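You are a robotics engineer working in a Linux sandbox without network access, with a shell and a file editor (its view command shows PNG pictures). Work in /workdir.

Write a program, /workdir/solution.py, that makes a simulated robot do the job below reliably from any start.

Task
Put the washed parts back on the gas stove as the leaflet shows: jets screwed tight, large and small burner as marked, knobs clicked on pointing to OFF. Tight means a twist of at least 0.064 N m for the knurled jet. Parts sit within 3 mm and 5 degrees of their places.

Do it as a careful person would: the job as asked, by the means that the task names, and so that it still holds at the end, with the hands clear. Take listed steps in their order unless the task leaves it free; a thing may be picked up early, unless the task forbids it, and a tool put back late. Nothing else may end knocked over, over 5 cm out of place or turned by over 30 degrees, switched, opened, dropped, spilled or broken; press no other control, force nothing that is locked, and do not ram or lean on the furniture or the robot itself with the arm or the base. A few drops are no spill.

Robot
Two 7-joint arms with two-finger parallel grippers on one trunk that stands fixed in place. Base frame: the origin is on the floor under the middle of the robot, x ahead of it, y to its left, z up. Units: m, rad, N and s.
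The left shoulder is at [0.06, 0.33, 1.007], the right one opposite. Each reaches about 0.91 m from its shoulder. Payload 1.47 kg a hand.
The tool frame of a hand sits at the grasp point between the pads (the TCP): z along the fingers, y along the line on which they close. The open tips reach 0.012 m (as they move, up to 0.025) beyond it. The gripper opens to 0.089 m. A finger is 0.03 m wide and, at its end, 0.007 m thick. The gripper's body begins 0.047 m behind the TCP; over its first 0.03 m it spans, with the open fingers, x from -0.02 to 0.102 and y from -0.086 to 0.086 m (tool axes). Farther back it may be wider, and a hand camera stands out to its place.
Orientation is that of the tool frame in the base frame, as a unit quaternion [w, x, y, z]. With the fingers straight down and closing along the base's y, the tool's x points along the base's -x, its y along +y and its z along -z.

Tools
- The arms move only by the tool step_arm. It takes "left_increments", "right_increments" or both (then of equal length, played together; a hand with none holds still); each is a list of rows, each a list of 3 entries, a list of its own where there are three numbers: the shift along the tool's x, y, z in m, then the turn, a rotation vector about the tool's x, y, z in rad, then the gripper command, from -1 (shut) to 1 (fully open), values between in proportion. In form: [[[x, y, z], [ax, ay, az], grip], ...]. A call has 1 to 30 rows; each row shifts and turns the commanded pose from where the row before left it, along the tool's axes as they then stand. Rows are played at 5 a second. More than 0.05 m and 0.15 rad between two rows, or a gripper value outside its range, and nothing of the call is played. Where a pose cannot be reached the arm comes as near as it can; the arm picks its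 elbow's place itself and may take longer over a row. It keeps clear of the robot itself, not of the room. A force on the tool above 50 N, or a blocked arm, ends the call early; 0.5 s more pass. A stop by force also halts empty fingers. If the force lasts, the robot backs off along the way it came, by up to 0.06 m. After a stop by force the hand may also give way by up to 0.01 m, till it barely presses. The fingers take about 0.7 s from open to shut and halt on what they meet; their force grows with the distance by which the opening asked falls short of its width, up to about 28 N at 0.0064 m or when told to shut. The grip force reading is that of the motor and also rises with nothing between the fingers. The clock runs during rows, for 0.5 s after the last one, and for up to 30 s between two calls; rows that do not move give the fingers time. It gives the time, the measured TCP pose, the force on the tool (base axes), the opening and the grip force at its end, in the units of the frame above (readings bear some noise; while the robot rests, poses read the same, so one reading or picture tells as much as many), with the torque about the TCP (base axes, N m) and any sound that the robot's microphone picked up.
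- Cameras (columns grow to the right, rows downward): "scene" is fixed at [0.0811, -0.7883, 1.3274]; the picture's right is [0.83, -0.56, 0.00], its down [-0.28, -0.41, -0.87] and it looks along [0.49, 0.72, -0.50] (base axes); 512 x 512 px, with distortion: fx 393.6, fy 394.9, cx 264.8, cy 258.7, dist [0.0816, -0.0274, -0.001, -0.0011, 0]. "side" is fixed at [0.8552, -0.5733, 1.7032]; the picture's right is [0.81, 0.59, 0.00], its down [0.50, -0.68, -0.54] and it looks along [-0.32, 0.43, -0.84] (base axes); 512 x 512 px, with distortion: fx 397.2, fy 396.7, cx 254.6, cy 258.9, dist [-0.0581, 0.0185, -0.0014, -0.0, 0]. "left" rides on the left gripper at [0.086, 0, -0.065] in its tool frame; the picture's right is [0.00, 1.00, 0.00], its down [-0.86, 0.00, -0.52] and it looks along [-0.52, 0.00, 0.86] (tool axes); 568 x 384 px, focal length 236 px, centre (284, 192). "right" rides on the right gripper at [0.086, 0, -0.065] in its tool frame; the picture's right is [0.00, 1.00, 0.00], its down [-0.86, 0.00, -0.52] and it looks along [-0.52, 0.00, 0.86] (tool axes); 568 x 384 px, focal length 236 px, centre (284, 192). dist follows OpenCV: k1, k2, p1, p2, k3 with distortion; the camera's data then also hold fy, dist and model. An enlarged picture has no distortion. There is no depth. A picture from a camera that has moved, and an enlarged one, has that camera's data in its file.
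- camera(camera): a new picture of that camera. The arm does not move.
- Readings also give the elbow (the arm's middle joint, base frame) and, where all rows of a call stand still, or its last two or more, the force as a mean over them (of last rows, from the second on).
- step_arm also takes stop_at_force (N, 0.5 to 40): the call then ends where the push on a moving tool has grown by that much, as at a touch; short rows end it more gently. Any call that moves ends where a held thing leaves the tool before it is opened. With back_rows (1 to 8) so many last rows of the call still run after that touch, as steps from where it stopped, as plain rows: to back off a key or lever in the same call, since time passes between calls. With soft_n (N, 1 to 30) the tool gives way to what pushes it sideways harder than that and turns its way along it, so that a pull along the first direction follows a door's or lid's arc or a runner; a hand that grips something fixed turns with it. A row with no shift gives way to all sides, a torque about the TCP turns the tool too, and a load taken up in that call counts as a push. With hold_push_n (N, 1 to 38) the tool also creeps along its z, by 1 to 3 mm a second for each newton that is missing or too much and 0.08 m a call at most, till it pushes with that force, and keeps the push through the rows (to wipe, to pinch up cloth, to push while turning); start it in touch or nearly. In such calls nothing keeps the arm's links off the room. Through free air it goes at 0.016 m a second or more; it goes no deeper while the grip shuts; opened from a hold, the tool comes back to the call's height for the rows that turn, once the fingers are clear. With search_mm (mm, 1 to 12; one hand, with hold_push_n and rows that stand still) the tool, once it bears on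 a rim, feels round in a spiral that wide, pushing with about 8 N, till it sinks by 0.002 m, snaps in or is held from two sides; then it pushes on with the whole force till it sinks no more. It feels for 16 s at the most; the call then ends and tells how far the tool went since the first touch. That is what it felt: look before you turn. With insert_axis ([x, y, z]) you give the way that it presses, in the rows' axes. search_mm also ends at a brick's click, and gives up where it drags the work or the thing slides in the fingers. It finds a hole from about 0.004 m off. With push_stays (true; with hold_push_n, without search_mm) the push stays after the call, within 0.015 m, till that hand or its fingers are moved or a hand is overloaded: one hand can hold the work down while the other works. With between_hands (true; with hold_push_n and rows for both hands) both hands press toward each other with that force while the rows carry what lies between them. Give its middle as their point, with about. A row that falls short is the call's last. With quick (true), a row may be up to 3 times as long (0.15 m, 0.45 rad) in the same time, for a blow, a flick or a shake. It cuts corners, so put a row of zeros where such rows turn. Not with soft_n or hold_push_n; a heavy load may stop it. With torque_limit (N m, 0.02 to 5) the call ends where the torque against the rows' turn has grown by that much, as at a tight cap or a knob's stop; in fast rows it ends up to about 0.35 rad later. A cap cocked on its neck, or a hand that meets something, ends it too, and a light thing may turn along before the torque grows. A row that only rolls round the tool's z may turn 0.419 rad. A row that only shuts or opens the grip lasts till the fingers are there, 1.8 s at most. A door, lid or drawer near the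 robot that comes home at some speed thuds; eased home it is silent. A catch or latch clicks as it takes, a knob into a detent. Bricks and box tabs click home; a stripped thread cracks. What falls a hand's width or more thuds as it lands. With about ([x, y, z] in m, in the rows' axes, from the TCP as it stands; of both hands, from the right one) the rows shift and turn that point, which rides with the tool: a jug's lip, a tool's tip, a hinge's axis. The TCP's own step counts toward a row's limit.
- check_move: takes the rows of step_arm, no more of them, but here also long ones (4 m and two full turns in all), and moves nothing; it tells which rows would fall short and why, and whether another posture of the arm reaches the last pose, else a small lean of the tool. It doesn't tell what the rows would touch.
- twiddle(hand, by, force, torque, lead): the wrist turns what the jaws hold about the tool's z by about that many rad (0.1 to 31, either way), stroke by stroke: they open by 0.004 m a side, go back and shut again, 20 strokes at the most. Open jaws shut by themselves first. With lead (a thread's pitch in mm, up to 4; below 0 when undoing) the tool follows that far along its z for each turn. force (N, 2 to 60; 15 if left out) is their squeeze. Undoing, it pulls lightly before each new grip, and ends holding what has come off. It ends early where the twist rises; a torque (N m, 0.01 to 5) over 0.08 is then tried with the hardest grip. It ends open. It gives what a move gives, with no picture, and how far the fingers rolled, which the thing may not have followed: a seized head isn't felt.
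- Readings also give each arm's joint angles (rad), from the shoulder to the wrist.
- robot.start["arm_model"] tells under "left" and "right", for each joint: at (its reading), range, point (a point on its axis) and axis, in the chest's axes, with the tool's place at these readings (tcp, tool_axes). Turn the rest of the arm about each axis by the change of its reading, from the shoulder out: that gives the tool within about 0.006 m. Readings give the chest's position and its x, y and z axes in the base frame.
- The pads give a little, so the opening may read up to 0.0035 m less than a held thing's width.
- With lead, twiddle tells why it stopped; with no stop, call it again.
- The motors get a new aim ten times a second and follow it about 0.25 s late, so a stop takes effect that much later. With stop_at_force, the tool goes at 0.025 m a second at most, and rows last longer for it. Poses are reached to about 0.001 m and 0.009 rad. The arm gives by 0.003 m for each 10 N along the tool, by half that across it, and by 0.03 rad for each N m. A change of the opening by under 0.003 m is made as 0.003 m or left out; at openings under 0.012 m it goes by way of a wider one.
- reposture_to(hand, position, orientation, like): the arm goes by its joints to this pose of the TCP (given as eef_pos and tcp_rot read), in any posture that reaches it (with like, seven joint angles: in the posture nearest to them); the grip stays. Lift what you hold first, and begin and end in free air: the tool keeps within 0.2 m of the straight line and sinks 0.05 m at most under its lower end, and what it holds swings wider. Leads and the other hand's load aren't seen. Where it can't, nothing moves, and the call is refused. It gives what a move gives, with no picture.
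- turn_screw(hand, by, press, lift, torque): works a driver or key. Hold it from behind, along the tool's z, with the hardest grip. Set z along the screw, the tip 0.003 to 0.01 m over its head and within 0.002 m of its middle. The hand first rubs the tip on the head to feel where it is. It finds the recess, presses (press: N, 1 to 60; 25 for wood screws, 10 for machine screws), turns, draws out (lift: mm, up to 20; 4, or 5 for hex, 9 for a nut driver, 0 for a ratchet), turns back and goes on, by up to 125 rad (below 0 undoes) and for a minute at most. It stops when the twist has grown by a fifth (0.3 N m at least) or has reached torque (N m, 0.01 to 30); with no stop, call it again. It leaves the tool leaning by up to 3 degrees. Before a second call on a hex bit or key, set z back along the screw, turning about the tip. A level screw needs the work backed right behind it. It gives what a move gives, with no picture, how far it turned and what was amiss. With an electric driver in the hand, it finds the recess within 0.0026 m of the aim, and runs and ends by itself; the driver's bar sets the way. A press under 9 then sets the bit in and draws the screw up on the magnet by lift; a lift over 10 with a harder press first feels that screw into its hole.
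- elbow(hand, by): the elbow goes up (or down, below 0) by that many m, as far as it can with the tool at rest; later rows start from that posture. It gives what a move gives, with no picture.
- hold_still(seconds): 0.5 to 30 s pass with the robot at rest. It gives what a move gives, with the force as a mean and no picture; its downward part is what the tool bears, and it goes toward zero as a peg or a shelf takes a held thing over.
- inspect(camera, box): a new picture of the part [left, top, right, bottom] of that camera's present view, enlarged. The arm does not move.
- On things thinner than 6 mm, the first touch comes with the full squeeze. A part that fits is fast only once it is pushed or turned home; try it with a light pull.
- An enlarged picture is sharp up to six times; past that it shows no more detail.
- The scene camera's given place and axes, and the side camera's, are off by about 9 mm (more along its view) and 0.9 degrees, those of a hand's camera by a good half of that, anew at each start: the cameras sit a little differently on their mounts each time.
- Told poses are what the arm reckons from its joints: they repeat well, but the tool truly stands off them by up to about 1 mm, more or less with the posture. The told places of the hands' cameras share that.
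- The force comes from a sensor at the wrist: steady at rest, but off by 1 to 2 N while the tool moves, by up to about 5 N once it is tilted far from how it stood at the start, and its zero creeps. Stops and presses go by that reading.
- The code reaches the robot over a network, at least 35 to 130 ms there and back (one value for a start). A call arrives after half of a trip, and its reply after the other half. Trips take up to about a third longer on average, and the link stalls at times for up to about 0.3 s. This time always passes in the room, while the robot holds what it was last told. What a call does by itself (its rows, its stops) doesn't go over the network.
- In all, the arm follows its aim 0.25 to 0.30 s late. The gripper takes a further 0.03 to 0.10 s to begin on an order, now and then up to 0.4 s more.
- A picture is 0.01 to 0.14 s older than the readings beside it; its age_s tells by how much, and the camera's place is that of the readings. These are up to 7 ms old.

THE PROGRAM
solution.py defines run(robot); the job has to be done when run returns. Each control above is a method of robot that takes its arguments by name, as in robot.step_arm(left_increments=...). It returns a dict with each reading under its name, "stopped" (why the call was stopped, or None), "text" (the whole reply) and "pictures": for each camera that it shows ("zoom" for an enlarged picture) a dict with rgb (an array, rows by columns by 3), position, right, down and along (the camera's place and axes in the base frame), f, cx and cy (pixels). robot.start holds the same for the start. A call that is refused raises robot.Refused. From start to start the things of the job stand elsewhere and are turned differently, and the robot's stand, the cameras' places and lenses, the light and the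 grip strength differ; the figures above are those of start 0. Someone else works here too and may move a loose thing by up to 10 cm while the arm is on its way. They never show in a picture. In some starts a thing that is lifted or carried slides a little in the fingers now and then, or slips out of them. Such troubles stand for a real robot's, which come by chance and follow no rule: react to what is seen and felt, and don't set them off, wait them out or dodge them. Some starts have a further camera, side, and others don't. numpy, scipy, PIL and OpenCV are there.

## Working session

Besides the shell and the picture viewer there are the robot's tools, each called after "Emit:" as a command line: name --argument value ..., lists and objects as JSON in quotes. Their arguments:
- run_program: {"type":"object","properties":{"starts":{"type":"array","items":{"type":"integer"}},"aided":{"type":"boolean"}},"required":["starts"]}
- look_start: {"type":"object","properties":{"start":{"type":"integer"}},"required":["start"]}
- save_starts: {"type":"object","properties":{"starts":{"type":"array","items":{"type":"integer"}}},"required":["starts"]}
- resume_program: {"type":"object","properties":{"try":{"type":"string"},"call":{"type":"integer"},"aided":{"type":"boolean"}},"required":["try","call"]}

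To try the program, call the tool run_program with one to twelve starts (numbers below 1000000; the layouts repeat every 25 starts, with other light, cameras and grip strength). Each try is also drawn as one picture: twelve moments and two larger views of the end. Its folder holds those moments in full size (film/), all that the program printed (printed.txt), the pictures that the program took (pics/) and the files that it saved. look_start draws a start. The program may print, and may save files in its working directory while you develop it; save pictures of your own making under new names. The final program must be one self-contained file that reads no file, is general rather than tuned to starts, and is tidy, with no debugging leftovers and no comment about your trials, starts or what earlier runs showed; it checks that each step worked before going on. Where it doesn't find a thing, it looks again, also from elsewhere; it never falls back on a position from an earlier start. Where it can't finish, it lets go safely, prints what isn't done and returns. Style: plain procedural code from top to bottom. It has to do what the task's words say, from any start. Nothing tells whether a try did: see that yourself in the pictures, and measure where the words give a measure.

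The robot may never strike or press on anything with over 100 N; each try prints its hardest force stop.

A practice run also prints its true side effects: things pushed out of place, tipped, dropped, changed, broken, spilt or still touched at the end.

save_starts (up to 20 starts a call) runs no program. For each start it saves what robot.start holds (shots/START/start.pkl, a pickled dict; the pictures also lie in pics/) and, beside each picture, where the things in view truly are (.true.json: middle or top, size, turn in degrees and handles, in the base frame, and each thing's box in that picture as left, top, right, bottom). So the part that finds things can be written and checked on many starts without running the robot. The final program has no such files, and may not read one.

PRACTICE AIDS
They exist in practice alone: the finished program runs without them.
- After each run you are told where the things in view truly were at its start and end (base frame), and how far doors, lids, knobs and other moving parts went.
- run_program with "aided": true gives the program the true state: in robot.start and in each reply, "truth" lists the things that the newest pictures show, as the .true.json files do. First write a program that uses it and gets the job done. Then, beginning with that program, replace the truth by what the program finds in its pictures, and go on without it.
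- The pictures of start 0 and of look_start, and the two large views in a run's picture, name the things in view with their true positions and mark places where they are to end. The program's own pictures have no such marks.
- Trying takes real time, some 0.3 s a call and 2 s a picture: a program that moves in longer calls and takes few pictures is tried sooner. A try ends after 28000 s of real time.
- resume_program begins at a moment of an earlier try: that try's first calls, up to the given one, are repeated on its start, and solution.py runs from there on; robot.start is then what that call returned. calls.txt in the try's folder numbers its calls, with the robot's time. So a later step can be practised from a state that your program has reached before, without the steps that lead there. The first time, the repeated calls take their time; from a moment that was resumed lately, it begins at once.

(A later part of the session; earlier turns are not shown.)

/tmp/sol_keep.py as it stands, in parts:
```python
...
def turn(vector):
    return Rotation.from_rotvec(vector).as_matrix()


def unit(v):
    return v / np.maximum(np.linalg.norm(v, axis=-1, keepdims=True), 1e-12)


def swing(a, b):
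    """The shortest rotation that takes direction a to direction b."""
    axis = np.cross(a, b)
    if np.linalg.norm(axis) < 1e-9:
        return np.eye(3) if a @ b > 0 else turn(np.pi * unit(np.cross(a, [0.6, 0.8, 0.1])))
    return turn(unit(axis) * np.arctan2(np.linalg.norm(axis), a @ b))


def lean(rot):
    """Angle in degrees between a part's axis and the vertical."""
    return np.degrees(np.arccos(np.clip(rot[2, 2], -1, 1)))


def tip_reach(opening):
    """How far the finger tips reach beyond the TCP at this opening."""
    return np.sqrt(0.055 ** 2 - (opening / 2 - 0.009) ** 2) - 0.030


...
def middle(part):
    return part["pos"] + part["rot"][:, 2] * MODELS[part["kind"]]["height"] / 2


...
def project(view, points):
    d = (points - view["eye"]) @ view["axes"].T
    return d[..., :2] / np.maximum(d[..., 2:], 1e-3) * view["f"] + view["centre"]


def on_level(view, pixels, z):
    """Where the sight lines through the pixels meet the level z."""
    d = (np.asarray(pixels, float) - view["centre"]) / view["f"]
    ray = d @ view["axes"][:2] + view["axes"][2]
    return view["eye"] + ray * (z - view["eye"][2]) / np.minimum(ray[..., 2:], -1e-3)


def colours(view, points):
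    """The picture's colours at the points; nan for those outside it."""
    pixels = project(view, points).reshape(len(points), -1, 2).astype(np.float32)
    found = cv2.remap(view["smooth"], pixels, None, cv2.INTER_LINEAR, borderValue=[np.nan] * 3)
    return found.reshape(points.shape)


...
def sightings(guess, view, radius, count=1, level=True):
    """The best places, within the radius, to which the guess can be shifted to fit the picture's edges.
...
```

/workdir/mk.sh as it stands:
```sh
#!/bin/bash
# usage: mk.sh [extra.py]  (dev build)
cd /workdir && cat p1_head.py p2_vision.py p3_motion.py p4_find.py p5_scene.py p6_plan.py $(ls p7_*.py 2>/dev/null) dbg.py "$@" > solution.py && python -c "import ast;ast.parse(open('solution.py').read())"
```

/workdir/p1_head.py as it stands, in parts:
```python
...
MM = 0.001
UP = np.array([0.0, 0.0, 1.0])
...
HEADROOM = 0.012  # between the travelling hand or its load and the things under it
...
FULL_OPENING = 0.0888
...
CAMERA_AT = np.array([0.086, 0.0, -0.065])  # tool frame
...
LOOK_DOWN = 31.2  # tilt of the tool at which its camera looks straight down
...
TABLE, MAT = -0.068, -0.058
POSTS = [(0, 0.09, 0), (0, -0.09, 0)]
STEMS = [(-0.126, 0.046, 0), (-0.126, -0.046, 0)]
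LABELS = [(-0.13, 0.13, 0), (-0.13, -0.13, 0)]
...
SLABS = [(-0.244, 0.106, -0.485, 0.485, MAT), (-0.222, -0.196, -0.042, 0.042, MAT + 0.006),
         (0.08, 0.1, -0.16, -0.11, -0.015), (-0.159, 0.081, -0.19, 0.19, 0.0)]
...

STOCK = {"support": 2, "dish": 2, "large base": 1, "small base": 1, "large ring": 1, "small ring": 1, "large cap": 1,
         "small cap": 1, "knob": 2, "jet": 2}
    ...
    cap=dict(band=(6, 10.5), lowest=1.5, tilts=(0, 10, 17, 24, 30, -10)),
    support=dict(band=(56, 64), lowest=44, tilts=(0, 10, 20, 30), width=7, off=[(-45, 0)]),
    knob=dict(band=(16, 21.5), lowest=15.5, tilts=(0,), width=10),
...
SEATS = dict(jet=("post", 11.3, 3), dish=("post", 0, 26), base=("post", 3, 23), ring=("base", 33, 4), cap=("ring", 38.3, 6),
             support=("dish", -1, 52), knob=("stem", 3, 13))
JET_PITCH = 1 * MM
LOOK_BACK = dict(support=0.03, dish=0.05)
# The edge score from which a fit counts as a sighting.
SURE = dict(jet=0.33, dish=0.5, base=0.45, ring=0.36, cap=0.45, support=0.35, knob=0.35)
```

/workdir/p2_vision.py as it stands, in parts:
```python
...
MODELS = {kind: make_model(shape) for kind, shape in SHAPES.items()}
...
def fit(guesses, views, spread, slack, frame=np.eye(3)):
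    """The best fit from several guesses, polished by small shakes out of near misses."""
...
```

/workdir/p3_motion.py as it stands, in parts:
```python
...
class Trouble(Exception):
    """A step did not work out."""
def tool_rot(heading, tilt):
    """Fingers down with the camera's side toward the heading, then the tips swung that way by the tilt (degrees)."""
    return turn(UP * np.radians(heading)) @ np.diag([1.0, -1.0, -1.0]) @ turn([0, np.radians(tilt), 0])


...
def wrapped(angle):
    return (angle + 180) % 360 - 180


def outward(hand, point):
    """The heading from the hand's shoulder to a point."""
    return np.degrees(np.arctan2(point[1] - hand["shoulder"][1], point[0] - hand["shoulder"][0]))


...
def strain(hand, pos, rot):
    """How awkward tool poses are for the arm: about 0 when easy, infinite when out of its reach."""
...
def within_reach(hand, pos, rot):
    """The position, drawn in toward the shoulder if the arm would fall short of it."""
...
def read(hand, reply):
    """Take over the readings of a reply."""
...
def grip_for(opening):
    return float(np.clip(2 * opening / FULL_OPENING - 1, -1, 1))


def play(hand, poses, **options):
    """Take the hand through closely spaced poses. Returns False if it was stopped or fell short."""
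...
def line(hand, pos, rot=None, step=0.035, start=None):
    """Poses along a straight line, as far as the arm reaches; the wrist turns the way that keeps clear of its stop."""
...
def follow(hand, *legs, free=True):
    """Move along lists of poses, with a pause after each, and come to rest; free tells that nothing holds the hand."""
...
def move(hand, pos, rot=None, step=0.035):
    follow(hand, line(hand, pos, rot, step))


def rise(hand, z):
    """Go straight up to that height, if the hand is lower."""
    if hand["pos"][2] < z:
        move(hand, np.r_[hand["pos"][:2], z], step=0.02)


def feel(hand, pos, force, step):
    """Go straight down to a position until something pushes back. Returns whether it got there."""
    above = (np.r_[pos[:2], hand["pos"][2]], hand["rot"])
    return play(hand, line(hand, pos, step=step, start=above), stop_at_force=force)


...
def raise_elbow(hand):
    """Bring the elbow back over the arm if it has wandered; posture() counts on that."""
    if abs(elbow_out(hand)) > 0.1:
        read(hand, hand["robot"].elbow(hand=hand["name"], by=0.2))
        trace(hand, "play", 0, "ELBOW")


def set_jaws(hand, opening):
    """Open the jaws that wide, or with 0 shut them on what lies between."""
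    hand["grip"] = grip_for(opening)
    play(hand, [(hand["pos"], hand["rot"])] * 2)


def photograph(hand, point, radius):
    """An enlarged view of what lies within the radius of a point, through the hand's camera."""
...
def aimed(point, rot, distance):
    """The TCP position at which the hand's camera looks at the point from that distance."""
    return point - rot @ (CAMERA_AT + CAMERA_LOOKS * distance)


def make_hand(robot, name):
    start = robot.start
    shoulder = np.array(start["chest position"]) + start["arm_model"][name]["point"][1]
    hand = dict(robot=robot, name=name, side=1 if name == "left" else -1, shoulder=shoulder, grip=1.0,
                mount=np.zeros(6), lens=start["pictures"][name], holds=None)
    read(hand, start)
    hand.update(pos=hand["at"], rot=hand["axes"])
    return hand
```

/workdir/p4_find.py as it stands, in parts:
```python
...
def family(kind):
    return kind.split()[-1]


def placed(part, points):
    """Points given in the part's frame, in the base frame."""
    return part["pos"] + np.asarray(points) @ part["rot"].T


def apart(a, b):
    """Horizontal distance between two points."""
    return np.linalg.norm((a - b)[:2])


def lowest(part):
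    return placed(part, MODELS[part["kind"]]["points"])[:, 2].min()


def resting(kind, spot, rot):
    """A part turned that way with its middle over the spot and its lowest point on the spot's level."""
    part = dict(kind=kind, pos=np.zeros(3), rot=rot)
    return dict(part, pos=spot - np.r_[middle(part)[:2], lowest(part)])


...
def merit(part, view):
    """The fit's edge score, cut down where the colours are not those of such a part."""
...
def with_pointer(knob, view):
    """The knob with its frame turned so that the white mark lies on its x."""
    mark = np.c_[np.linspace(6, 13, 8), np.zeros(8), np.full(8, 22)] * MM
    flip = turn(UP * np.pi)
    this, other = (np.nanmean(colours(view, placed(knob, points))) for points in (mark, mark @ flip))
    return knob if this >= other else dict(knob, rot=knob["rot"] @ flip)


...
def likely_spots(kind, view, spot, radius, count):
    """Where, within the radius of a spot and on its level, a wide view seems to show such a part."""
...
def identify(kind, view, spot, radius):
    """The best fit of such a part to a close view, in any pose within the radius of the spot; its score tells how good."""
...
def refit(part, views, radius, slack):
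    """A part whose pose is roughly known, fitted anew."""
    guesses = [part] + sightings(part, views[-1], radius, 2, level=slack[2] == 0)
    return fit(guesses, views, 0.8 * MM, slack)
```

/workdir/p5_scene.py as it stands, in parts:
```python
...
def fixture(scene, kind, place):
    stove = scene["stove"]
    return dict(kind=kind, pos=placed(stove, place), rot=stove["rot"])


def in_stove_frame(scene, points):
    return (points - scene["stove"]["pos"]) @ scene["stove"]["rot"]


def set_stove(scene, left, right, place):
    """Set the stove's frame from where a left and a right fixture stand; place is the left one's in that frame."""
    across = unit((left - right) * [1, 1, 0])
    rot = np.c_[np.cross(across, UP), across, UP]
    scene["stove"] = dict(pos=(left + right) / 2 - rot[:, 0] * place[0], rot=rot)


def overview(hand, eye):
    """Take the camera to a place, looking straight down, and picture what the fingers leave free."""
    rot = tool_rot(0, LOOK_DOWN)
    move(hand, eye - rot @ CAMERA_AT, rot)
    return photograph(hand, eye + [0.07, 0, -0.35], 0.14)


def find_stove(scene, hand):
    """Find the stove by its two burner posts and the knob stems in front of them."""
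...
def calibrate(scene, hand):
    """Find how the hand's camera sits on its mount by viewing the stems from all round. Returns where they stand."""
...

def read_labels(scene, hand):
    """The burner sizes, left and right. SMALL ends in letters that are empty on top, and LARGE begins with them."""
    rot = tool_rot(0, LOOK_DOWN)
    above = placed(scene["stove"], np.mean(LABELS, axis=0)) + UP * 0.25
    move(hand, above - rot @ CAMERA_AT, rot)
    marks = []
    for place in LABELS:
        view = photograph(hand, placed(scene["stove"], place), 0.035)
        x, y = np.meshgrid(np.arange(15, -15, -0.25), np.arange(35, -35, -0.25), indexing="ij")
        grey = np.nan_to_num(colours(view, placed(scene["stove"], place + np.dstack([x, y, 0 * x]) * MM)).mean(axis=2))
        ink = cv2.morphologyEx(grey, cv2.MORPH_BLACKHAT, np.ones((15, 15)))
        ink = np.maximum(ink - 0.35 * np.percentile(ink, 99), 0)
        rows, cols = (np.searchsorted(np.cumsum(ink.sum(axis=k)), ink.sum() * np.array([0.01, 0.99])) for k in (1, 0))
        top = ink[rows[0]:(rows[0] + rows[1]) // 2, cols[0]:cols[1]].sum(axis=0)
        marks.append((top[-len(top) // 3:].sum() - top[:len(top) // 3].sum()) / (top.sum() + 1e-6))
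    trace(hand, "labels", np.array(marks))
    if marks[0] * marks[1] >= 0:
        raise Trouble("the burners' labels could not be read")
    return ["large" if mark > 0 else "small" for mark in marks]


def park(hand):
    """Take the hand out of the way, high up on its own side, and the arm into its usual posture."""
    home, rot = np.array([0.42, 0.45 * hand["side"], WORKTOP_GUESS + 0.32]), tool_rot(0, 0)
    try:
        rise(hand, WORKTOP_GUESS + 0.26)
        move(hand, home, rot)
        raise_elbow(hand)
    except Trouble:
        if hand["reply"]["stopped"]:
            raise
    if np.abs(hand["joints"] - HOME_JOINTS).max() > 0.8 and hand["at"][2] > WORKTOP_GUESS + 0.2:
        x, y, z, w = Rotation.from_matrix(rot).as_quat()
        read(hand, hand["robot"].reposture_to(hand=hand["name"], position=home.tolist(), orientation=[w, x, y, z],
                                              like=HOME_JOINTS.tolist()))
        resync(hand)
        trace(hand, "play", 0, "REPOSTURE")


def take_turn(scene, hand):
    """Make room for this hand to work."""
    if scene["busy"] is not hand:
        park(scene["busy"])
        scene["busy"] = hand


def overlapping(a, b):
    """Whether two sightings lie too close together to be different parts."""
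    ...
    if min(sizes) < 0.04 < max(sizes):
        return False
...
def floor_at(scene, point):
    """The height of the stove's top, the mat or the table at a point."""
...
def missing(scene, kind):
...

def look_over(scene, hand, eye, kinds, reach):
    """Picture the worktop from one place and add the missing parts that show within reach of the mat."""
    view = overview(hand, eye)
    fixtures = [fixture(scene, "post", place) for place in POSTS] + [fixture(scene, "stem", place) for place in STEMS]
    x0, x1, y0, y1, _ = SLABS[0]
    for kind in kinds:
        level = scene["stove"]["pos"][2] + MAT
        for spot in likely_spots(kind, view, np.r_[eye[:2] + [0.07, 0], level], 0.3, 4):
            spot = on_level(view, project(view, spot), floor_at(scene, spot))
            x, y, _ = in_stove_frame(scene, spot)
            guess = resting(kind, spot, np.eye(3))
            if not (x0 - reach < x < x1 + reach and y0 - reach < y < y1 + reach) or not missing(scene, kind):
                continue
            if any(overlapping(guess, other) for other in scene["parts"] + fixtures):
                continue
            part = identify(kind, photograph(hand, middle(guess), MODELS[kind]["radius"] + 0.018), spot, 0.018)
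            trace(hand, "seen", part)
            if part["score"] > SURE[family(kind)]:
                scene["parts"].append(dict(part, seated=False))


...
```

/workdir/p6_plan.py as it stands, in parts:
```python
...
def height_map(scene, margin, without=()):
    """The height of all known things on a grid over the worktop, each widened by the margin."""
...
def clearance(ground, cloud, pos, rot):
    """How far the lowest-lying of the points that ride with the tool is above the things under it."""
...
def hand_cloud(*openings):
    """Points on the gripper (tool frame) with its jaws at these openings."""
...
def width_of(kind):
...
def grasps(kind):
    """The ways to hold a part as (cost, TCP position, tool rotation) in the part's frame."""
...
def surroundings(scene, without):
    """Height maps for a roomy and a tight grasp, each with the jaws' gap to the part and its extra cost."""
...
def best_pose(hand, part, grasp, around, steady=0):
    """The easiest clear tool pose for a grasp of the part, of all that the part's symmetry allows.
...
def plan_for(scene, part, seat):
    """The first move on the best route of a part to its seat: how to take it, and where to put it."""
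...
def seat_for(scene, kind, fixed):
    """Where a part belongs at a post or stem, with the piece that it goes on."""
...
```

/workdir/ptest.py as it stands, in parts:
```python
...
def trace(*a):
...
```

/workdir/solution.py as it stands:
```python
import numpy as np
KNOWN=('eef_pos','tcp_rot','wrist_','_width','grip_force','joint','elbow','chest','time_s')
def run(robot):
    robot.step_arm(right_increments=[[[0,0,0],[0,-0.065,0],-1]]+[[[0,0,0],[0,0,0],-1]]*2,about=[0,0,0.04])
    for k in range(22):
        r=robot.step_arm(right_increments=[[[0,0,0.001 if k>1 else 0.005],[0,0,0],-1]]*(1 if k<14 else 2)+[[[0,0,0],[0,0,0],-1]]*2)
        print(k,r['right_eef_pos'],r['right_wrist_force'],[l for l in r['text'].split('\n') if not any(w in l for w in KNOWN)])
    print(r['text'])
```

```bash
cd /workdir && cp p7_handle.py old_p7.txt && cat > p7_handle.py <<'EOF'


# ---------------------------------------------------------------- handling parts

def carried(hand):
    """The held part, in the base frame."""
    part = hand["holds"]
    return dict(kind=part["kind"], pos=hand["at"] + hand["axes"] @ part["pos"], rot=hand["axes"] @ part["rot"])


def forget(scene, part):
    scene["parts"] = [other for other in scene["parts"] if other is not part]


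def aloft(scene, hand, poses, floor):
    """The poses, raised to a level at which the hand and its load pass over the floor and all that stands higher."""
    ground = height_map(scene, 0.012)
    ground["heights"] = np.maximum(ground["heights"], floor)
    cloud = hand_cloud(round(hand["opening"], 3), round((hand["grip"] + 1) * FULL_OPENING / 2, 3))
    if hand["holds"]:
        cloud = np.vstack([cloud, placed(hand["holds"], MODELS[hand["holds"]["kind"]]["cloud"])])
    level = min(pos[2] for pos, _ in poses)
    while True:
        raised = [(within_reach(hand, np.r_[pos[:2], max(pos[2], level)], rot), rot) for pos, rot in poses]
        lack = HEADROOM - min(clearance(ground, cloud, *pose) for pose in raised)
        if lack < MM or level > scene["stove"]["pos"][2] + 0.16:
            return raised
        level += min(lack, 0.02)


def travel(scene, hand, pos, rot):
    """Go up, across and down toward a pose, but stay clear above all that is known to be there."""
    for retry in (False, True):
        if retry or (abs(hand["joints"][2]) > 1.3 and apart(pos, hand["pos"]) > 0.15) or hand["joints"][5] < 0:
            park(hand)
        raise_elbow(hand)
        far = apart(pos, hand["pos"]) > 0.02 or np.abs(rot - hand["rot"]).max() > 0.3
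        way = [(hand["pos"], hand["rot"])] + line(hand, pos, rot, 0.03)
        across = aloft(scene, hand, way, MAT + MODELS["support"]["height"] if far else TABLE)
        end = aloft(scene, hand, [(pos, rot)], TABLE)[0][0]
        try:
            follow(hand, line(hand, np.r_[hand["pos"][:2], across[0][0][2]], step=0.012), across)
            if hand["pos"][2] > end[2] + MM:
                if not feel(hand, end, 6, 5 * MM):
                    raise Trouble("the %s hand met something on its way down" % hand["name"])
                follow(hand, [(hand["pos"], hand["rot"])])
            return
        except Trouble:
            if retry or hand["reply"]["stopped"]:
                raise


def descend(hand, goal, force):
    """Set the TCP plumb over a goal and feel down to it. Returns by how much it stays above."""
    goal_told = goal + hand["pos"] - hand["at"]
    if apart(goal, hand["at"]) > 0.3 * MM:
        move(hand, np.r_[goal_told[:2], hand["pos"][2]], step=0.005)
        goal_told = goal + hand["pos"] - hand["at"]
    if hand["at"][2] - goal[2] < 0.012 or feel(hand, goal_told + UP * 0.006, force, 3 * MM):
        feel(hand, goal_told, force, MM)
    return hand["at"][2] - goal[2]


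def let_go(scene, hand, gap):
    """Open the jaws by the gap on each side, draw them straight up clear of everything, and open them wide."""
    hand["holds"] = None
    set_jaws(hand, min(hand["opening"] + 2 * gap, FULL_OPENING))
    move(hand, hand["pos"] + UP * 0.015, step=0.005)
    travel(scene, hand, hand["pos"], hand["rot"])
    hand["grip"] = 1.0
    travel(scene, hand, hand["pos"], hand["rot"])


def picture_of(hand, part):
    return photograph(hand, middle(part), MODELS[part["kind"]]["radius"] + 0.016)


def visit(scene, hand, part, rot):
    """Picture a part from where it lies ahead of the open fingers."""
    sight = np.array([-0.26, 0.0, 0.97]) * (0.14 + MODELS[part["kind"]]["radius"])
    travel(scene, hand, middle(part) - rot @ (CAMERA_AT + sight), rot)
    return picture_of(hand, part)


def locate(part, views):
    """A part's exact pose from close views; where the views allow it, it stands or lies level."""
    free = refit(part, views, 0.005, [3 * MM] * 3 + [0.1] * 3)
    axis = free["rot"][:, 2]
    spin = swing(axis, unit(axis * (UP if abs(axis[2]) > 0.7 else 1 - UP)))
    level = dict(free, pos=middle(free) + spin @ (free["pos"] - middle(free)), rot=spin @ free["rot"])
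    level = fit([level], views, 0.8 * MM, [3 * MM] * 3 + [0, 0, 0.1])
    trace(dict(name=" "), "locate", free, level)
    return level if level["score"] > 0.9 * free["score"] else free


def measure_hold(hand):
    """Find how the part lies in the fingers; it may have swung or slid there."""
    part = carried(hand)
    kind, axes = part["kind"], hand["axes"]
    if hand["opening"] < width_of(kind) / 2:
        raise Trouble("the %s slipped out of the fingers" % kind)
    view = picture_of(hand, part)
    pinch = hand["at"] + axes[:, 2] * (tip_reach(hand["opening"]) - 3 * MM)
    slid = sightings(part, view, 0.012, 2, level=False)
    swung = [dict(part, pos=pinch + spin @ (part["pos"] - pinch), rot=spin @ part["rot"])
             for spin in turn(np.outer([0, 0.08, -0.08, 0.16, -0.16], axes[:, 0 if kind == "dish" else 1]))]
    if kind == "dish":
        found = fit(swung + slid, [view], 0.8 * MM, [3 * MM] * 3 + [0.1, 0.1, 0], axes)
    else:
        shifts = [3 * MM, 1.5 * MM, MM]
        free = fit(swung + slid, [view], 0.8 * MM, shifts + [0.005, 0.1, 0.005], axes)
        found = fit([part] + slid, [view], 0.8 * MM, shifts + [0.003] * 3, axes)
        trace(hand, "locate", free, found)
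        found = found if found["score"] > 0.93 * free["score"] else free
    trace(hand, "!hold", found, "moved", (middle(found) - middle(part)) @ axes / MM, np.degrees(Rotation.from_matrix(found["rot"] @ part["rot"].T).as_rotvec() @ axes))
    if found["score"] < 0.7 * SURE[family(kind)]:
        raise Trouble("the %s does not lie in the fingers as it should" % kind)
    hand["holds"].update(pos=(found["pos"] - hand["at"]) @ axes, rot=axes.T @ found["rot"])
    if kind == "jet":
        hand["centre"] = hand["holds"]["pos"][1]


def take(scene, part, seat):
    """Pick a part up in a way that suits its route to the seat. Returns the hand and where to put the part."""
    kind = part["kind"]
    plan = plan_for(scene, part, seat)
    hand = plan["hand"]
    take_turn(scene, hand)
    views = [visit(scene, hand, part, plan["rot"])]
    found = identify(kind, views[0], np.r_[middle(part)[:2], lowest(part)], 0.015)
    trace(hand, "!look", found)
    if found["score"] < SURE[family(kind)]:
        forget(scene, part)
        raise Trouble("the %s is not where it was" % kind)
    part.update(locate(found, views))

    plan = plan_for(scene, part, seat)
    if plan["hand"] is not hand:
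        hand = plan["hand"]
        take_turn(scene, hand)
        views = [visit(scene, hand, part, plan["rot"])]
    travel(scene, hand, plan["pos"], plan["rot"])
    views.append(picture_of(hand, part))
    found = refit(part, views[1:], 0.005, [2 * MM] * 3 + [0.05] * 3)
    trace(hand, "!near", found)
    if found["score"] < 0.8 * SURE[family(kind)]:
        forget(scene, part)
        raise Trouble("the %s is not where it was" % kind)
    part.update(locate(found, views))
    trace(hand, "!hover", part)
    pose = best_pose(hand, part, plan["grasp"], surroundings(scene, [part]), steady=5)
    if pose["cost"] == np.inf:
        raise Trouble("there is no room to take the %s" % kind)

    hand["grip"] = grip_for(width_of(kind) + 2 * pose["gap"])
    travel(scene, hand, pose["pos"], pose["rot"])
    if descend(hand, pose["pos"], 4) > 1.5 * MM:
        raise Trouble("the fingers met something on their way to the %s" % kind)
    set_jaws(hand, 0)
    if not max(-4 * MM, -width_of(kind) / 2) < hand["opening"] - width_of(kind) < 3.5 * MM:
        set_jaws(hand, width_of(kind) + 2 * pose["gap"])
        raise Trouble("the fingers did not close on the %s" % kind)
    _, pos, rot = plan["grasp"]
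    pos = (pose["pos"] - hand["at"]) @ hand["axes"] * [1, 0, 1] - pos @ rot
    hand["holds"] = dict(kind=kind, pos=pos, rot=rot.T, origin=part, taken=pose)
    forget(scene, part)
    move(hand, hand["pos"] + UP * (0.02 + MODELS[kind]["radius"] / 3 + part.get("entry", 0)), step=0.005)
    measure_hold(hand)
    return hand, plan["target"]


def pose_over(scene, hand, target, steady):
    """The tool pose at which the held part lies at the target."""
    part = hand["holds"]
    grasp = (0.0, -part["pos"] @ part["rot"], part["rot"].T)
    pose = best_pose(hand, target, grasp, surroundings(scene, [target.get("on")]), steady)
    if pose["cost"] == np.inf:
        raise Trouble("the %s cannot be brought to its place as it is held" % target["kind"])
    return pose


def sight_seat(scene, hand, seat):
    """The seat as this hand sees it, from a picture of the piece that the held part goes on."""
    kind, mate = seat["kind"], seat["on"]
    pose = pose_over(scene, hand, seat, 0)
    ahead = unit(np.cross(UP, pose["rot"][:, 1]))
    back = LOOK_BACK.get(kind, max(MODELS[kind]["radius"] + MODELS[mate["kind"]]["radius"] + 0.01, 0.045))
    beside = pose["rot"][:, 1] * ((seat["pos"] - pose["pos"]) @ pose["rot"][:, 1])
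    travel(scene, hand, pose["pos"] + UP * seat["entry"] + beside - ahead * back, pose["rot"])
    found = refit(mate, [picture_of(hand, mate)], 0.006, [3 * MM] * 2 + [0] * 4)
    trace(hand, "!mate", found, (found["pos"] - mate["pos"]) / MM)
    if found["score"] < 0.25:
        forget(scene, mate)
        raise Trouble("the %s that the %s goes on is not seen in its place" % (mate["kind"], kind))
    return dict(seat, pos=np.r_[found["pos"][:2], seat["pos"][2]])


def press_on(hand, goal):
    """Push the held knob down its stem toward the goal till it snaps on. Returns whether it withstands a light pull."""
    idle, lag = hand["force"], hand["pos"] - hand["at"]
    for _ in range(35):
        push = hand["force"] - idle
        if "heard: snap" in hand["reply"]["text"] or push[2] > (36 if hand["at"][2] - goal[2] < 0.005 else 20):
            break
        follow(hand, [(hand["pos"] + np.r_[0.2 * push[:2], -2] * MM, hand["rot"])], free=False)
    rest = hand["at"] + lag
    follow(hand, line(hand, rest + UP * 3.5 * MM, step=0.003), free=False)
    pull = idle[2] - hand["force"][2]
    trace(hand, "pressed", push, (rest - lag - goal) / MM, pull)
    if pull > 2:
        follow(hand, line(hand, rest), free=False)
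    return pull > 2


def lower(scene, hand, target):
    """Bring the held part plumb over the target and down onto it. Returns the jaws' room there, or None if it jams."""
    for _ in range(3):
        pose = pose_over(scene, hand, target, 5)
        travel(scene, hand, pose["pos"], pose["rot"])
        measure_hold(hand)
        if carried(hand)["rot"][:, 2] @ target["rot"][:, 2] > np.cos(np.radians(1.2)):
            break
    goal = hand["at"] + target["pos"] - carried(hand)["pos"]
    if target["kind"] == "knob" and "on" in target:
        descend(hand, goal + UP * (target["entry"] + 2 * MM), 5)
        down = press_on(hand, goal)
    else:
        down = descend(hand, goal - UP * 3 * MM, 5) < 5.2 * MM
    trace(hand, "!down", carried(hand), (hand["at"] - goal) / MM, down)
    return pose["gap"] if down else None


def put(scene, hand, target):
    """Set the held part down at a seat or stopover. Returns the part as it should now lie."""
    if "on" in target:
        target = sight_seat(scene, hand, target)
    for nudge in NUDGES:
        gap = lower(scene, hand, dict(target, pos=target["pos"] + np.r_[nudge, 0] * MM))
        if gap:
            part = dict(kind=target["kind"], pos=target["pos"], rot=target["rot"], seated=False)
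            scene["parts"].append(part)
            let_go(scene, hand, gap)
            return part
        move(hand, hand["pos"] + UP * (0.008 + target.get("entry", 0)), step=0.005)
    raise Trouble("the %s does not go down into its place" % target["kind"])


def sits_in(part, seat):
    offset = part["pos"] - seat["pos"]
    yaw = np.degrees(np.arctan2(*(seat["rot"].T @ part["rot"])[1::-1, 0]))
    copies = dict(knob=1, support=4).get(part["kind"], 360)
    return (np.linalg.norm(offset[:2]) < 2.8 * MM and -6 * MM < offset[2] < 2.3 * MM and lean(part["rot"]) < 3.5
            and abs(wrapped(yaw * copies)) < 4.5 * copies)


def check_seat(scene, hand, part, seat):
    """Look from where the hand is and from farther off whether the part sits in its seat, or else where it lies."""
    kind = part["kind"]
    views = [picture_of(hand, seat), visit(scene, hand, seat, hand["rot"])]
    found = locate(part, views)
    if merit(found, views[1]) < SURE[family(kind)] or not sits_in(found, seat):
        found = locate(identify(kind, views[1], seat["pos"], 0.02), views)
    if kind == "knob":
        found = with_pointer(found, views[1])
    part.update(found, seated=sits_in(found, seat), entry=seat["entry"])
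    trace(hand, "!placed", part, (part["pos"] - seat["pos"]) / MM, merit(found, views[1]), part["seated"])
    if merit(found, views[1]) < SURE[family(kind)]:
        forget(scene, part)


def go_and_check(scene, part, seat):
    hand = scene["hands"][int(in_stove_frame(scene, seat["pos"])[1] < 0)]
    take_turn(scene, hand)
    rot = tool_rot(outward(hand, seat["pos"]), 10)
    travel(scene, hand, aimed(middle(seat), rot, 0.14), rot)
    check_seat(scene, hand, part, seat)


def tighten(scene, jet):
    """Screw a jet home, stroke by stroke, until it holds out against the fingers' hardest twist."""
    def stroke(hand, grasp, half):
        spins = np.linspace(half, -half, int(half / 4) + 1)
        rots = turn(np.outer(np.radians(outward(hand, jet["pos"]) + spins), UP))
        sink = np.outer(spins - half, UP) * JET_PITCH / 360
        return jet["pos"] + rots @ (grasp[1] - grasp[2][:, 1] * hand["centre"]) + sink, rots @ grasp[2]

    def cost(way):
        return way[1][0] + 60 / way[2] + strain(way[0], *stroke(*way)).max() + 2 * (way[0] is not scene["busy"])

    upright = [grasp for grasp in grasps("jet") if grasp[2][2, 2] < -0.8]
    hand, grasp, half = min(itertools.product(scene["hands"], upright, (60, 45, 30)), key=cost)
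    if hand is not scene["busy"]:
        take_turn(scene, hand)
        views = [visit(scene, hand, jet, tool_rot(outward(hand, jet["pos"]), 10))]
        jet.update(refit(jet, views, 0.004, [2 * MM] * 2 + [0] * 4))
    poss, rots = stroke(hand, grasp, half)
    trace(hand, "strokes", half, grasp[0], grasp[1], np.degrees(np.arcsin(grasp[2][0, 2])), strain(hand, poss, rots).max(), hand["centre"])
    wide = width_of("jet") + 0.012
    hand["grip"] = grip_for(wide)
    travel(scene, hand, poss[0], rots[0])
    if descend(hand, poss[0], 4) > 1.5 * MM:
        raise Trouble("the fingers met something on their way to the jet")
    poss = poss + hand["pos"] - hand["at"]
    twists = []
    while len(twists) * 2 * half < 360 * (JET_TURNS + 2.5):
        set_jaws(hand, 0)
        follow(hand, list(zip(poss[1:], rots[1:])), free=False)
        force, torque = hand["force"], hand["torque"]
        set_jaws(hand, wide)
        twists.append((torque - hand["torque"] + np.cross(hand["at"] - jet["pos"], force - hand["force"]))[2])
        trace(hand, "twist", twists[-1], force - hand["force"])
        follow(hand, list(zip(poss[-2::-1], rots[-2::-1])), free=False)
        jet["tight"] = (len(twists) - 2) * 2 * half > 360 * JET_TURNS and np.mean(twists[-3:]) > TIGHT
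        if jet["tight"]:
            jet["pos"] = jet["pos"] - UP * JET_TURNS * JET_PITCH
            break
    trace(hand, "tight", jet["tight"], np.round(twists, 2))
    let_go(scene, hand, 0)
    if not jet["tight"]:
        forget(scene, jet)
        raise Trouble("the jet does not get tight")


# ---------------------------------------------------------------- the job

def seated_at(scene, kind, fixed):
    """The part of this kind that is known to sit at a post or stem, if any."""
    for part in scene["parts"]:
        if part["kind"] == kind and part["seated"] and apart(part["pos"], fixed["pos"]) < 0.01:
            return part
    return None


def done(scene, kind, fixed):
    part = seated_at(scene, kind, fixed)
    return part is not None and part.get("tight", kind != "jet")


def choose(scene, seat):
    """The loose part to bring to a seat: one that is on the stove already, or else the nearest."""
    loose = [part for part in scene["parts"] if part["kind"] == seat["kind"] and not part["seated"]]
    if not loose:
        raise Trouble("the %s was not found" % seat["kind"])
    side = np.sign(in_stove_frame(scene, seat["pos"])[1])
    return min(loose, key=lambda part: (lowest(part) < scene["stove"]["pos"][2] - 0.02, -side * part["pos"][1]))


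def advance(scene, kind, fixed):
    """Take the next step toward having a part of this kind in its place at a post or stem."""
    seat = seat_for(scene, kind, fixed)
    if missing(scene, kind) and not any(overlapping(seat, part) for part in scene["parts"] if part["kind"] == kind):
        scene["parts"].append(dict(kind=kind, pos=seat["pos"], rot=seat["rot"], seated=False))
        go_and_check(scene, scene["parts"][-1], seat)
    if not seated_at(scene, kind, fixed):
        survey(scene, list(STOCK), kind)
        hand, target = take(scene, choose(scene, seat), seat)
        part = put(scene, hand, target)
        if target is seat:
            check_seat(scene, hand, part, seat)
    if kind == "jet" and seated_at(scene, kind, fixed):
        tighten(scene, seated_at(scene, kind, fixed))


def recover(scene):
    """After trouble: put back what the hand still holds, get it clear, and forget what may have been moved."""
    hand = scene["busy"]
    play(hand, [(hand["pos"], hand["rot"])] * 4)
    part = hand["holds"]
    if part and hand["opening"] > width_of(part["kind"]) / 2:
        pose = part["taken"]
        travel(scene, hand, pose["pos"], pose["rot"])
        descend(hand, pose["pos"] - UP * 2 * MM, 4)
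        scene["parts"].append(part["origin"])
    let_go(scene, hand, 0.005 if part else 0)
    level = scene["stove"]["pos"][2] - 0.02
    scene["parts"] = [part for part in scene["parts"] if part["seated"] or lowest(part) > level]


def assemble(scene, jobs):
    """Work through the jobs in their order, taking up again any that has come undone, and look the result over."""
    tries = [0] * len(jobs)
    while not all(done(scene, *job) for job in jobs):
        k = [done(scene, *job) for job in jobs].index(False)
        tries[k] += 1
        if tries[k] > MAX_TRIES:
            raise Trouble("the %s could not be put in its place" % jobs[k][0])
        try:
            advance(scene, *jobs[k])
        except Trouble as trouble:
            print("Trying again:", trouble)
            trace(scene["busy"], "TROUBLE", trouble)
            recover(scene)
    for kind, fixed in sorted(jobs[-6:], key=lambda job: job[1]["pos"][1] * scene["busy"]["side"], reverse=True):
        go_and_check(scene, seated_at(scene, kind, fixed), seat_for(scene, kind, fixed))


def withdraw(scene):
    """Set down whatever the hand still holds right where it is, and take the hand away."""
    hand = scene["busy"]
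    if hand["holds"]:
        feel(hand, np.r_[hand["pos"][:2], scene["stove"]["pos"][2] + TABLE], 4, 3 * MM)
        let_go(scene, hand, 0.005)
    park(hand)


def run(robot):
    hands = [make_hand(robot, "left"), make_hand(robot, "right")]
    scene = dict(hands=hands, parts=[], busy=hands[1])
    jobs = []
    try:
        park(hands[0])
        find_stove(scene, hands[1])
        set_stove(scene, *np.mean([calibrate(scene, hand) for hand in hands[::-1]], axis=0), STEMS[0])
        sizes = read_labels(scene, hands[0])
        for name, (size, post, stem) in itertools.product(SEATS, zip(sizes, POSTS, STEMS)):
            fixed = fixture(scene, "stem", stem) if name == "knob" else fixture(scene, "post", post)
            jobs.append((name if name in STOCK else size + " " + name, fixed))
        survey(scene, list(STOCK), "jet")
        assemble(scene, jobs)
    except (Trouble, robot.Refused) as trouble:
        print("Stopped:", trouble)
        trace(scene["busy"], "STOPPED", trouble)
    try:
        withdraw(scene)
    except (Trouble, robot.Refused) as trouble:
        print("The hand could not be taken away:", trouble)
    undone = ["%s on the %s" % (kind, "left" if in_stove_frame(scene, fixed["pos"])[1] > 0 else "right")
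              for kind, fixed in jobs if not done(scene, kind, fixed)]
    if undone or not jobs:
        print("Not done:", ", ".join(undone) or "everything")
    else:
        print("All parts are back on the stove.")
EOF
python - <<'EOF'
import re
def sub(f,a,b):
    s=open(f).read();assert s.count(a)==1,(f,a,s.count(a));open(f,'w').write(s.replace(a,b))
sub('p1_head.py','tilts=(0, 10, 20, 30), width=7','tilts=(0, 10, 20, 30, 40, 50), width=7')
sub('p1_head.py','support=0.35, knob','support=0.42, knob')
sub('p1_head.py','JET_PITCH = 1 * MM\n','''JET_PITCH, JET_TURNS = 1 * MM, 3
TIGHT = 0.075  # N m
NUDGES = [(0, 0), (0, 0), (1.5, 0), (-1.5, 0), (0, 1.5), (0, -1.5)]  # mm, tried in turn if a part jams on its way down
MAX_TRIES = 8  # moves of a part toward one seat
''')
sub('p3_motion.py','mount=np.zeros(6), lens','mount=np.zeros(6), centre=0.0, lens')
sub('p4_find.py','''    mark = np.c_[np.linspace(6, 13, 8), np.zeros(8), np.full(8, 22)] * MM
    flip = turn(UP * np.pi)
    this, other = (np.nanmean(colours(view, placed(knob, points))) for points in (mark, mark @ flip))
    return knob if this >= other else dict(knob, rot=knob["rot"] @ flip)
''','''    def contrast(guess):
        x, y = np.meshgrid(np.linspace(6, 13, 8), [-3.6, 0, 3.6])
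        left, mark, right = np.nan_to_num(colours(view, placed(guess, np.dstack([x, y, 0 * x + 21]) * MM))).mean(axis=(1, 2))
        return mark - (left + right) / 2

    return max(knob, dict(knob, rot=knob["rot"] @ turn(UP * np.pi)), key=contrast)
''')
s=open('p5_scene.py').read()
a=s.index('def read_labels');b=s.index('def park')
s=s[:a]+'''def label_mark(scene, hand, place):
    """Higher for LARGE than for SMALL: the one begins with letters that are empty on top, the other ends in them."""
    view = photograph(hand, placed(scene["stove"], place), 0.035)
    x, y = np.meshgrid(np.arange(15, -15, -0.25), np.arange(35, -35, -0.25), indexing="ij")
    grey = np.nan_to_num(colours(view, placed(scene["stove"], place + np.dstack([x, y, 0 * x]) * MM)).mean(axis=2))
    ink = cv2.morphologyEx(grey, cv2.MORPH_BLACKHAT, np.ones((15, 15)))
    ink = np.maximum(ink - 0.35 * np.percentile(ink, 99), 0)
    rows, cols = (np.searchsorted(np.cumsum(ink.sum(axis=k)), ink.sum() * np.array([0.01, 0.99])) for k in (1, 0))
    top = ink[rows[0]:(rows[0] + rows[1]) // 2, cols[0]:cols[1]].sum(axis=0)
    return (top[-len(top) // 3:].sum() - top[:len(top) // 3].sum()) / (top.sum() + 1e-6)


def read_labels(scene, hand):
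    """The burner sizes, left and right, as the labels in front of them tell."""
    rot = tool_rot(0, LOOK_DOWN)
    for offset in ((0, 0, 0.25), (-0.05, 0, 0.21), (-0.03, 0.06, 0.3)):
        move(hand, placed(scene["stove"], np.mean(LABELS, axis=0) + offset) - rot @ CAMERA_AT, rot)
        left, right = (label_mark(scene, hand, place) for place in LABELS)
        trace(hand, "labels", left, right)
        if abs(left - right) > 0.1:
            return ["large", "small"] if left > right else ["small", "large"]
    raise Trouble("the burners' labels could not be read")


'''+s[b:]
a=s.index('def look_over')
s=s[:a]+'''def look_over(scene, hand, eye, levels, reach):
    """Picture the worktop from one place and add the missing parts that show within reach of the mat."""
    view = overview(hand, eye)
    fixtures = [fixture(scene, "post", place) for place in POSTS] + [fixture(scene, "stem", place) for place in STEMS]
    x0, x1, y0, y1, _ = SLABS[0]
    for kind, level in itertools.product(STOCK, scene["stove"]["pos"][2] + np.array(levels)):
        for spot in likely_spots(kind, view, np.r_[eye[:2] + [0.07, 0], level], 0.3, 4) if missing(scene, kind) else []:
            spot = on_level(view, project(view, spot), floor_at(scene, spot))
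            x, y, _ = in_stove_frame(scene, spot)
            guess = resting(kind, spot, np.eye(3))
            if not (x0 - reach < x < x1 + reach and y0 - reach < y < y1 + reach) or abs(spot[2] - level) > 0.02:
                continue
            if not missing(scene, kind) or any(overlapping(guess, other) for other in scene["parts"] + fixtures):
                continue
            part = identify(kind, photograph(hand, middle(guess), MODELS[kind]["radius"] + 0.018), spot, 0.018)
            trace(hand, "seen", part)
            if part["score"] > SURE[family(kind)]:
                scene["parts"].append(dict(part, seated=False))


def survey(scene, needed):
    """Look the mat over till all parts are known, and then more widely till all of the needed kind are."""
    for kinds, levels, reach, rows, columns, height in (
            (STOCK, [MAT], 0.06, (-0.25, -0.09), (0.36, 0.12, -0.12, -0.36), 0.31),
            ([needed], [MAT, 0], 0.16, (-0.33, -0.17, -0.02), (0.48, 0.24, 0.04, -0.04, -0.24, -0.48), 0.26)):
        side = scene["busy"]["side"]
        for x, y in [(x, y * side) for k, y in enumerate(columns) for x in rows[::(-1) ** k]]:
            if any(missing(scene, kind) for kind in kinds):
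                hand = scene["hands"][int(y < 0)]
                eye = placed(scene["stove"], (x, y, height))
                take_turn(scene, hand)
                rise(hand, eye[2] - 0.12)
                look_over(scene, hand, eye, levels, reach)
'''
open('p5_scene.py','w').write(s)
sub('p7_handle.py','''        survey(scene, list(STOCK), kind)
''','''        if missing(scene, kind):
            survey(scene, kind)
''')
sub('p7_handle.py','survey(scene, list(STOCK), "jet")','survey(scene, "jet")')
EOF
./mk.sh && python ptest.py 1 | grep support
```

```text
support    l cost 3.1 gap 8 t  50 | pick h -48 t 47 [  0.62 -56.06  47.67 -84.63] | place h  45 t 50  0.1s
support    r cost 1.6 gap 8 t  10 | pick h -45 t 10 [  0.57  -9.57  49.88 -52.71] | place h  45 t 10  0.1s
```

```bash
cd /workdir && python - <<'EOF'
def sub(f,a,b):
    s=open(f).read();assert s.count(a)==1,(f,a,s.count(a));open(f,'w').write(s.replace(a,b))
s=open('p5_scene.py').read()
a=s.index('def survey')
s=s[:a]+'''def survey(scene, kinds, search):
    """Look the worktop over, in one of the ways to search it, till all parts of these kinds are known."""
    side = scene["busy"]["side"]
    for x, y in [(x, y * side) for k, y in enumerate(search["columns"]) for x in search["rows"][::(-1) ** k]]:
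        if any(missing(scene, kind) for kind in kinds):
            hand = scene["hands"][int(y < 0)]
            eye = placed(scene["stove"], (x, y, search["height"]))
            take_turn(scene, hand)
            rise(hand, eye[2] - 0.12)
            look_over(scene, hand, eye, search["levels"], search["reach"])
'''
open('p5_scene.py','w').write(s)
sub('p1_head.py','''STOCK = {''','''# Ways to search the worktop: the camera's places, the levels on which parts are sought, and how far round the mat.
FIRST_SEARCH = dict(rows=(-0.25, -0.09), columns=(0.36, 0.12, -0.12, -0.36), height=0.31, levels=[MAT], reach=0.06)
WIDE_SEARCH = dict(rows=(-0.33, -0.17, -0.02), columns=(0.48, 0.24, 0.04, -0.04, -0.24, -0.48), height=0.26,
                   levels=[MAT, 0], reach=0.16)

STOCK = {''')
sub('p7_handle.py','''    if missing(scene, kind) and not any(overlapping(seat, part) for part in scene["parts"] if part["kind"] == kind):
        scene["parts"].append(dict(kind=kind, pos=seat["pos"], rot=seat["rot"], seated=False))
        go_and_check(scene, scene["parts"][-1], seat)
    if not seated_at(scene, kind, fixed):
        if missing(scene, kind):
            survey(scene, kind)
''','''    if missing(scene, kind):
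        survey(scene, STOCK, FIRST_SEARCH)
    if missing(scene, kind) and not any(overlapping(seat, part) for part in scene["parts"] if part["kind"] == kind):
        scene["parts"].append(dict(kind=kind, pos=seat["pos"], rot=seat["rot"], seated=False))
        go_and_check(scene, scene["parts"][-1], seat)
    if not seated_at(scene, kind, fixed):
        survey(scene, [kind], WIDE_SEARCH)
''')
sub('p7_handle.py','''        survey(scene, "jet")
''','')
EOF
./mk.sh
```

```text
(no output)
```

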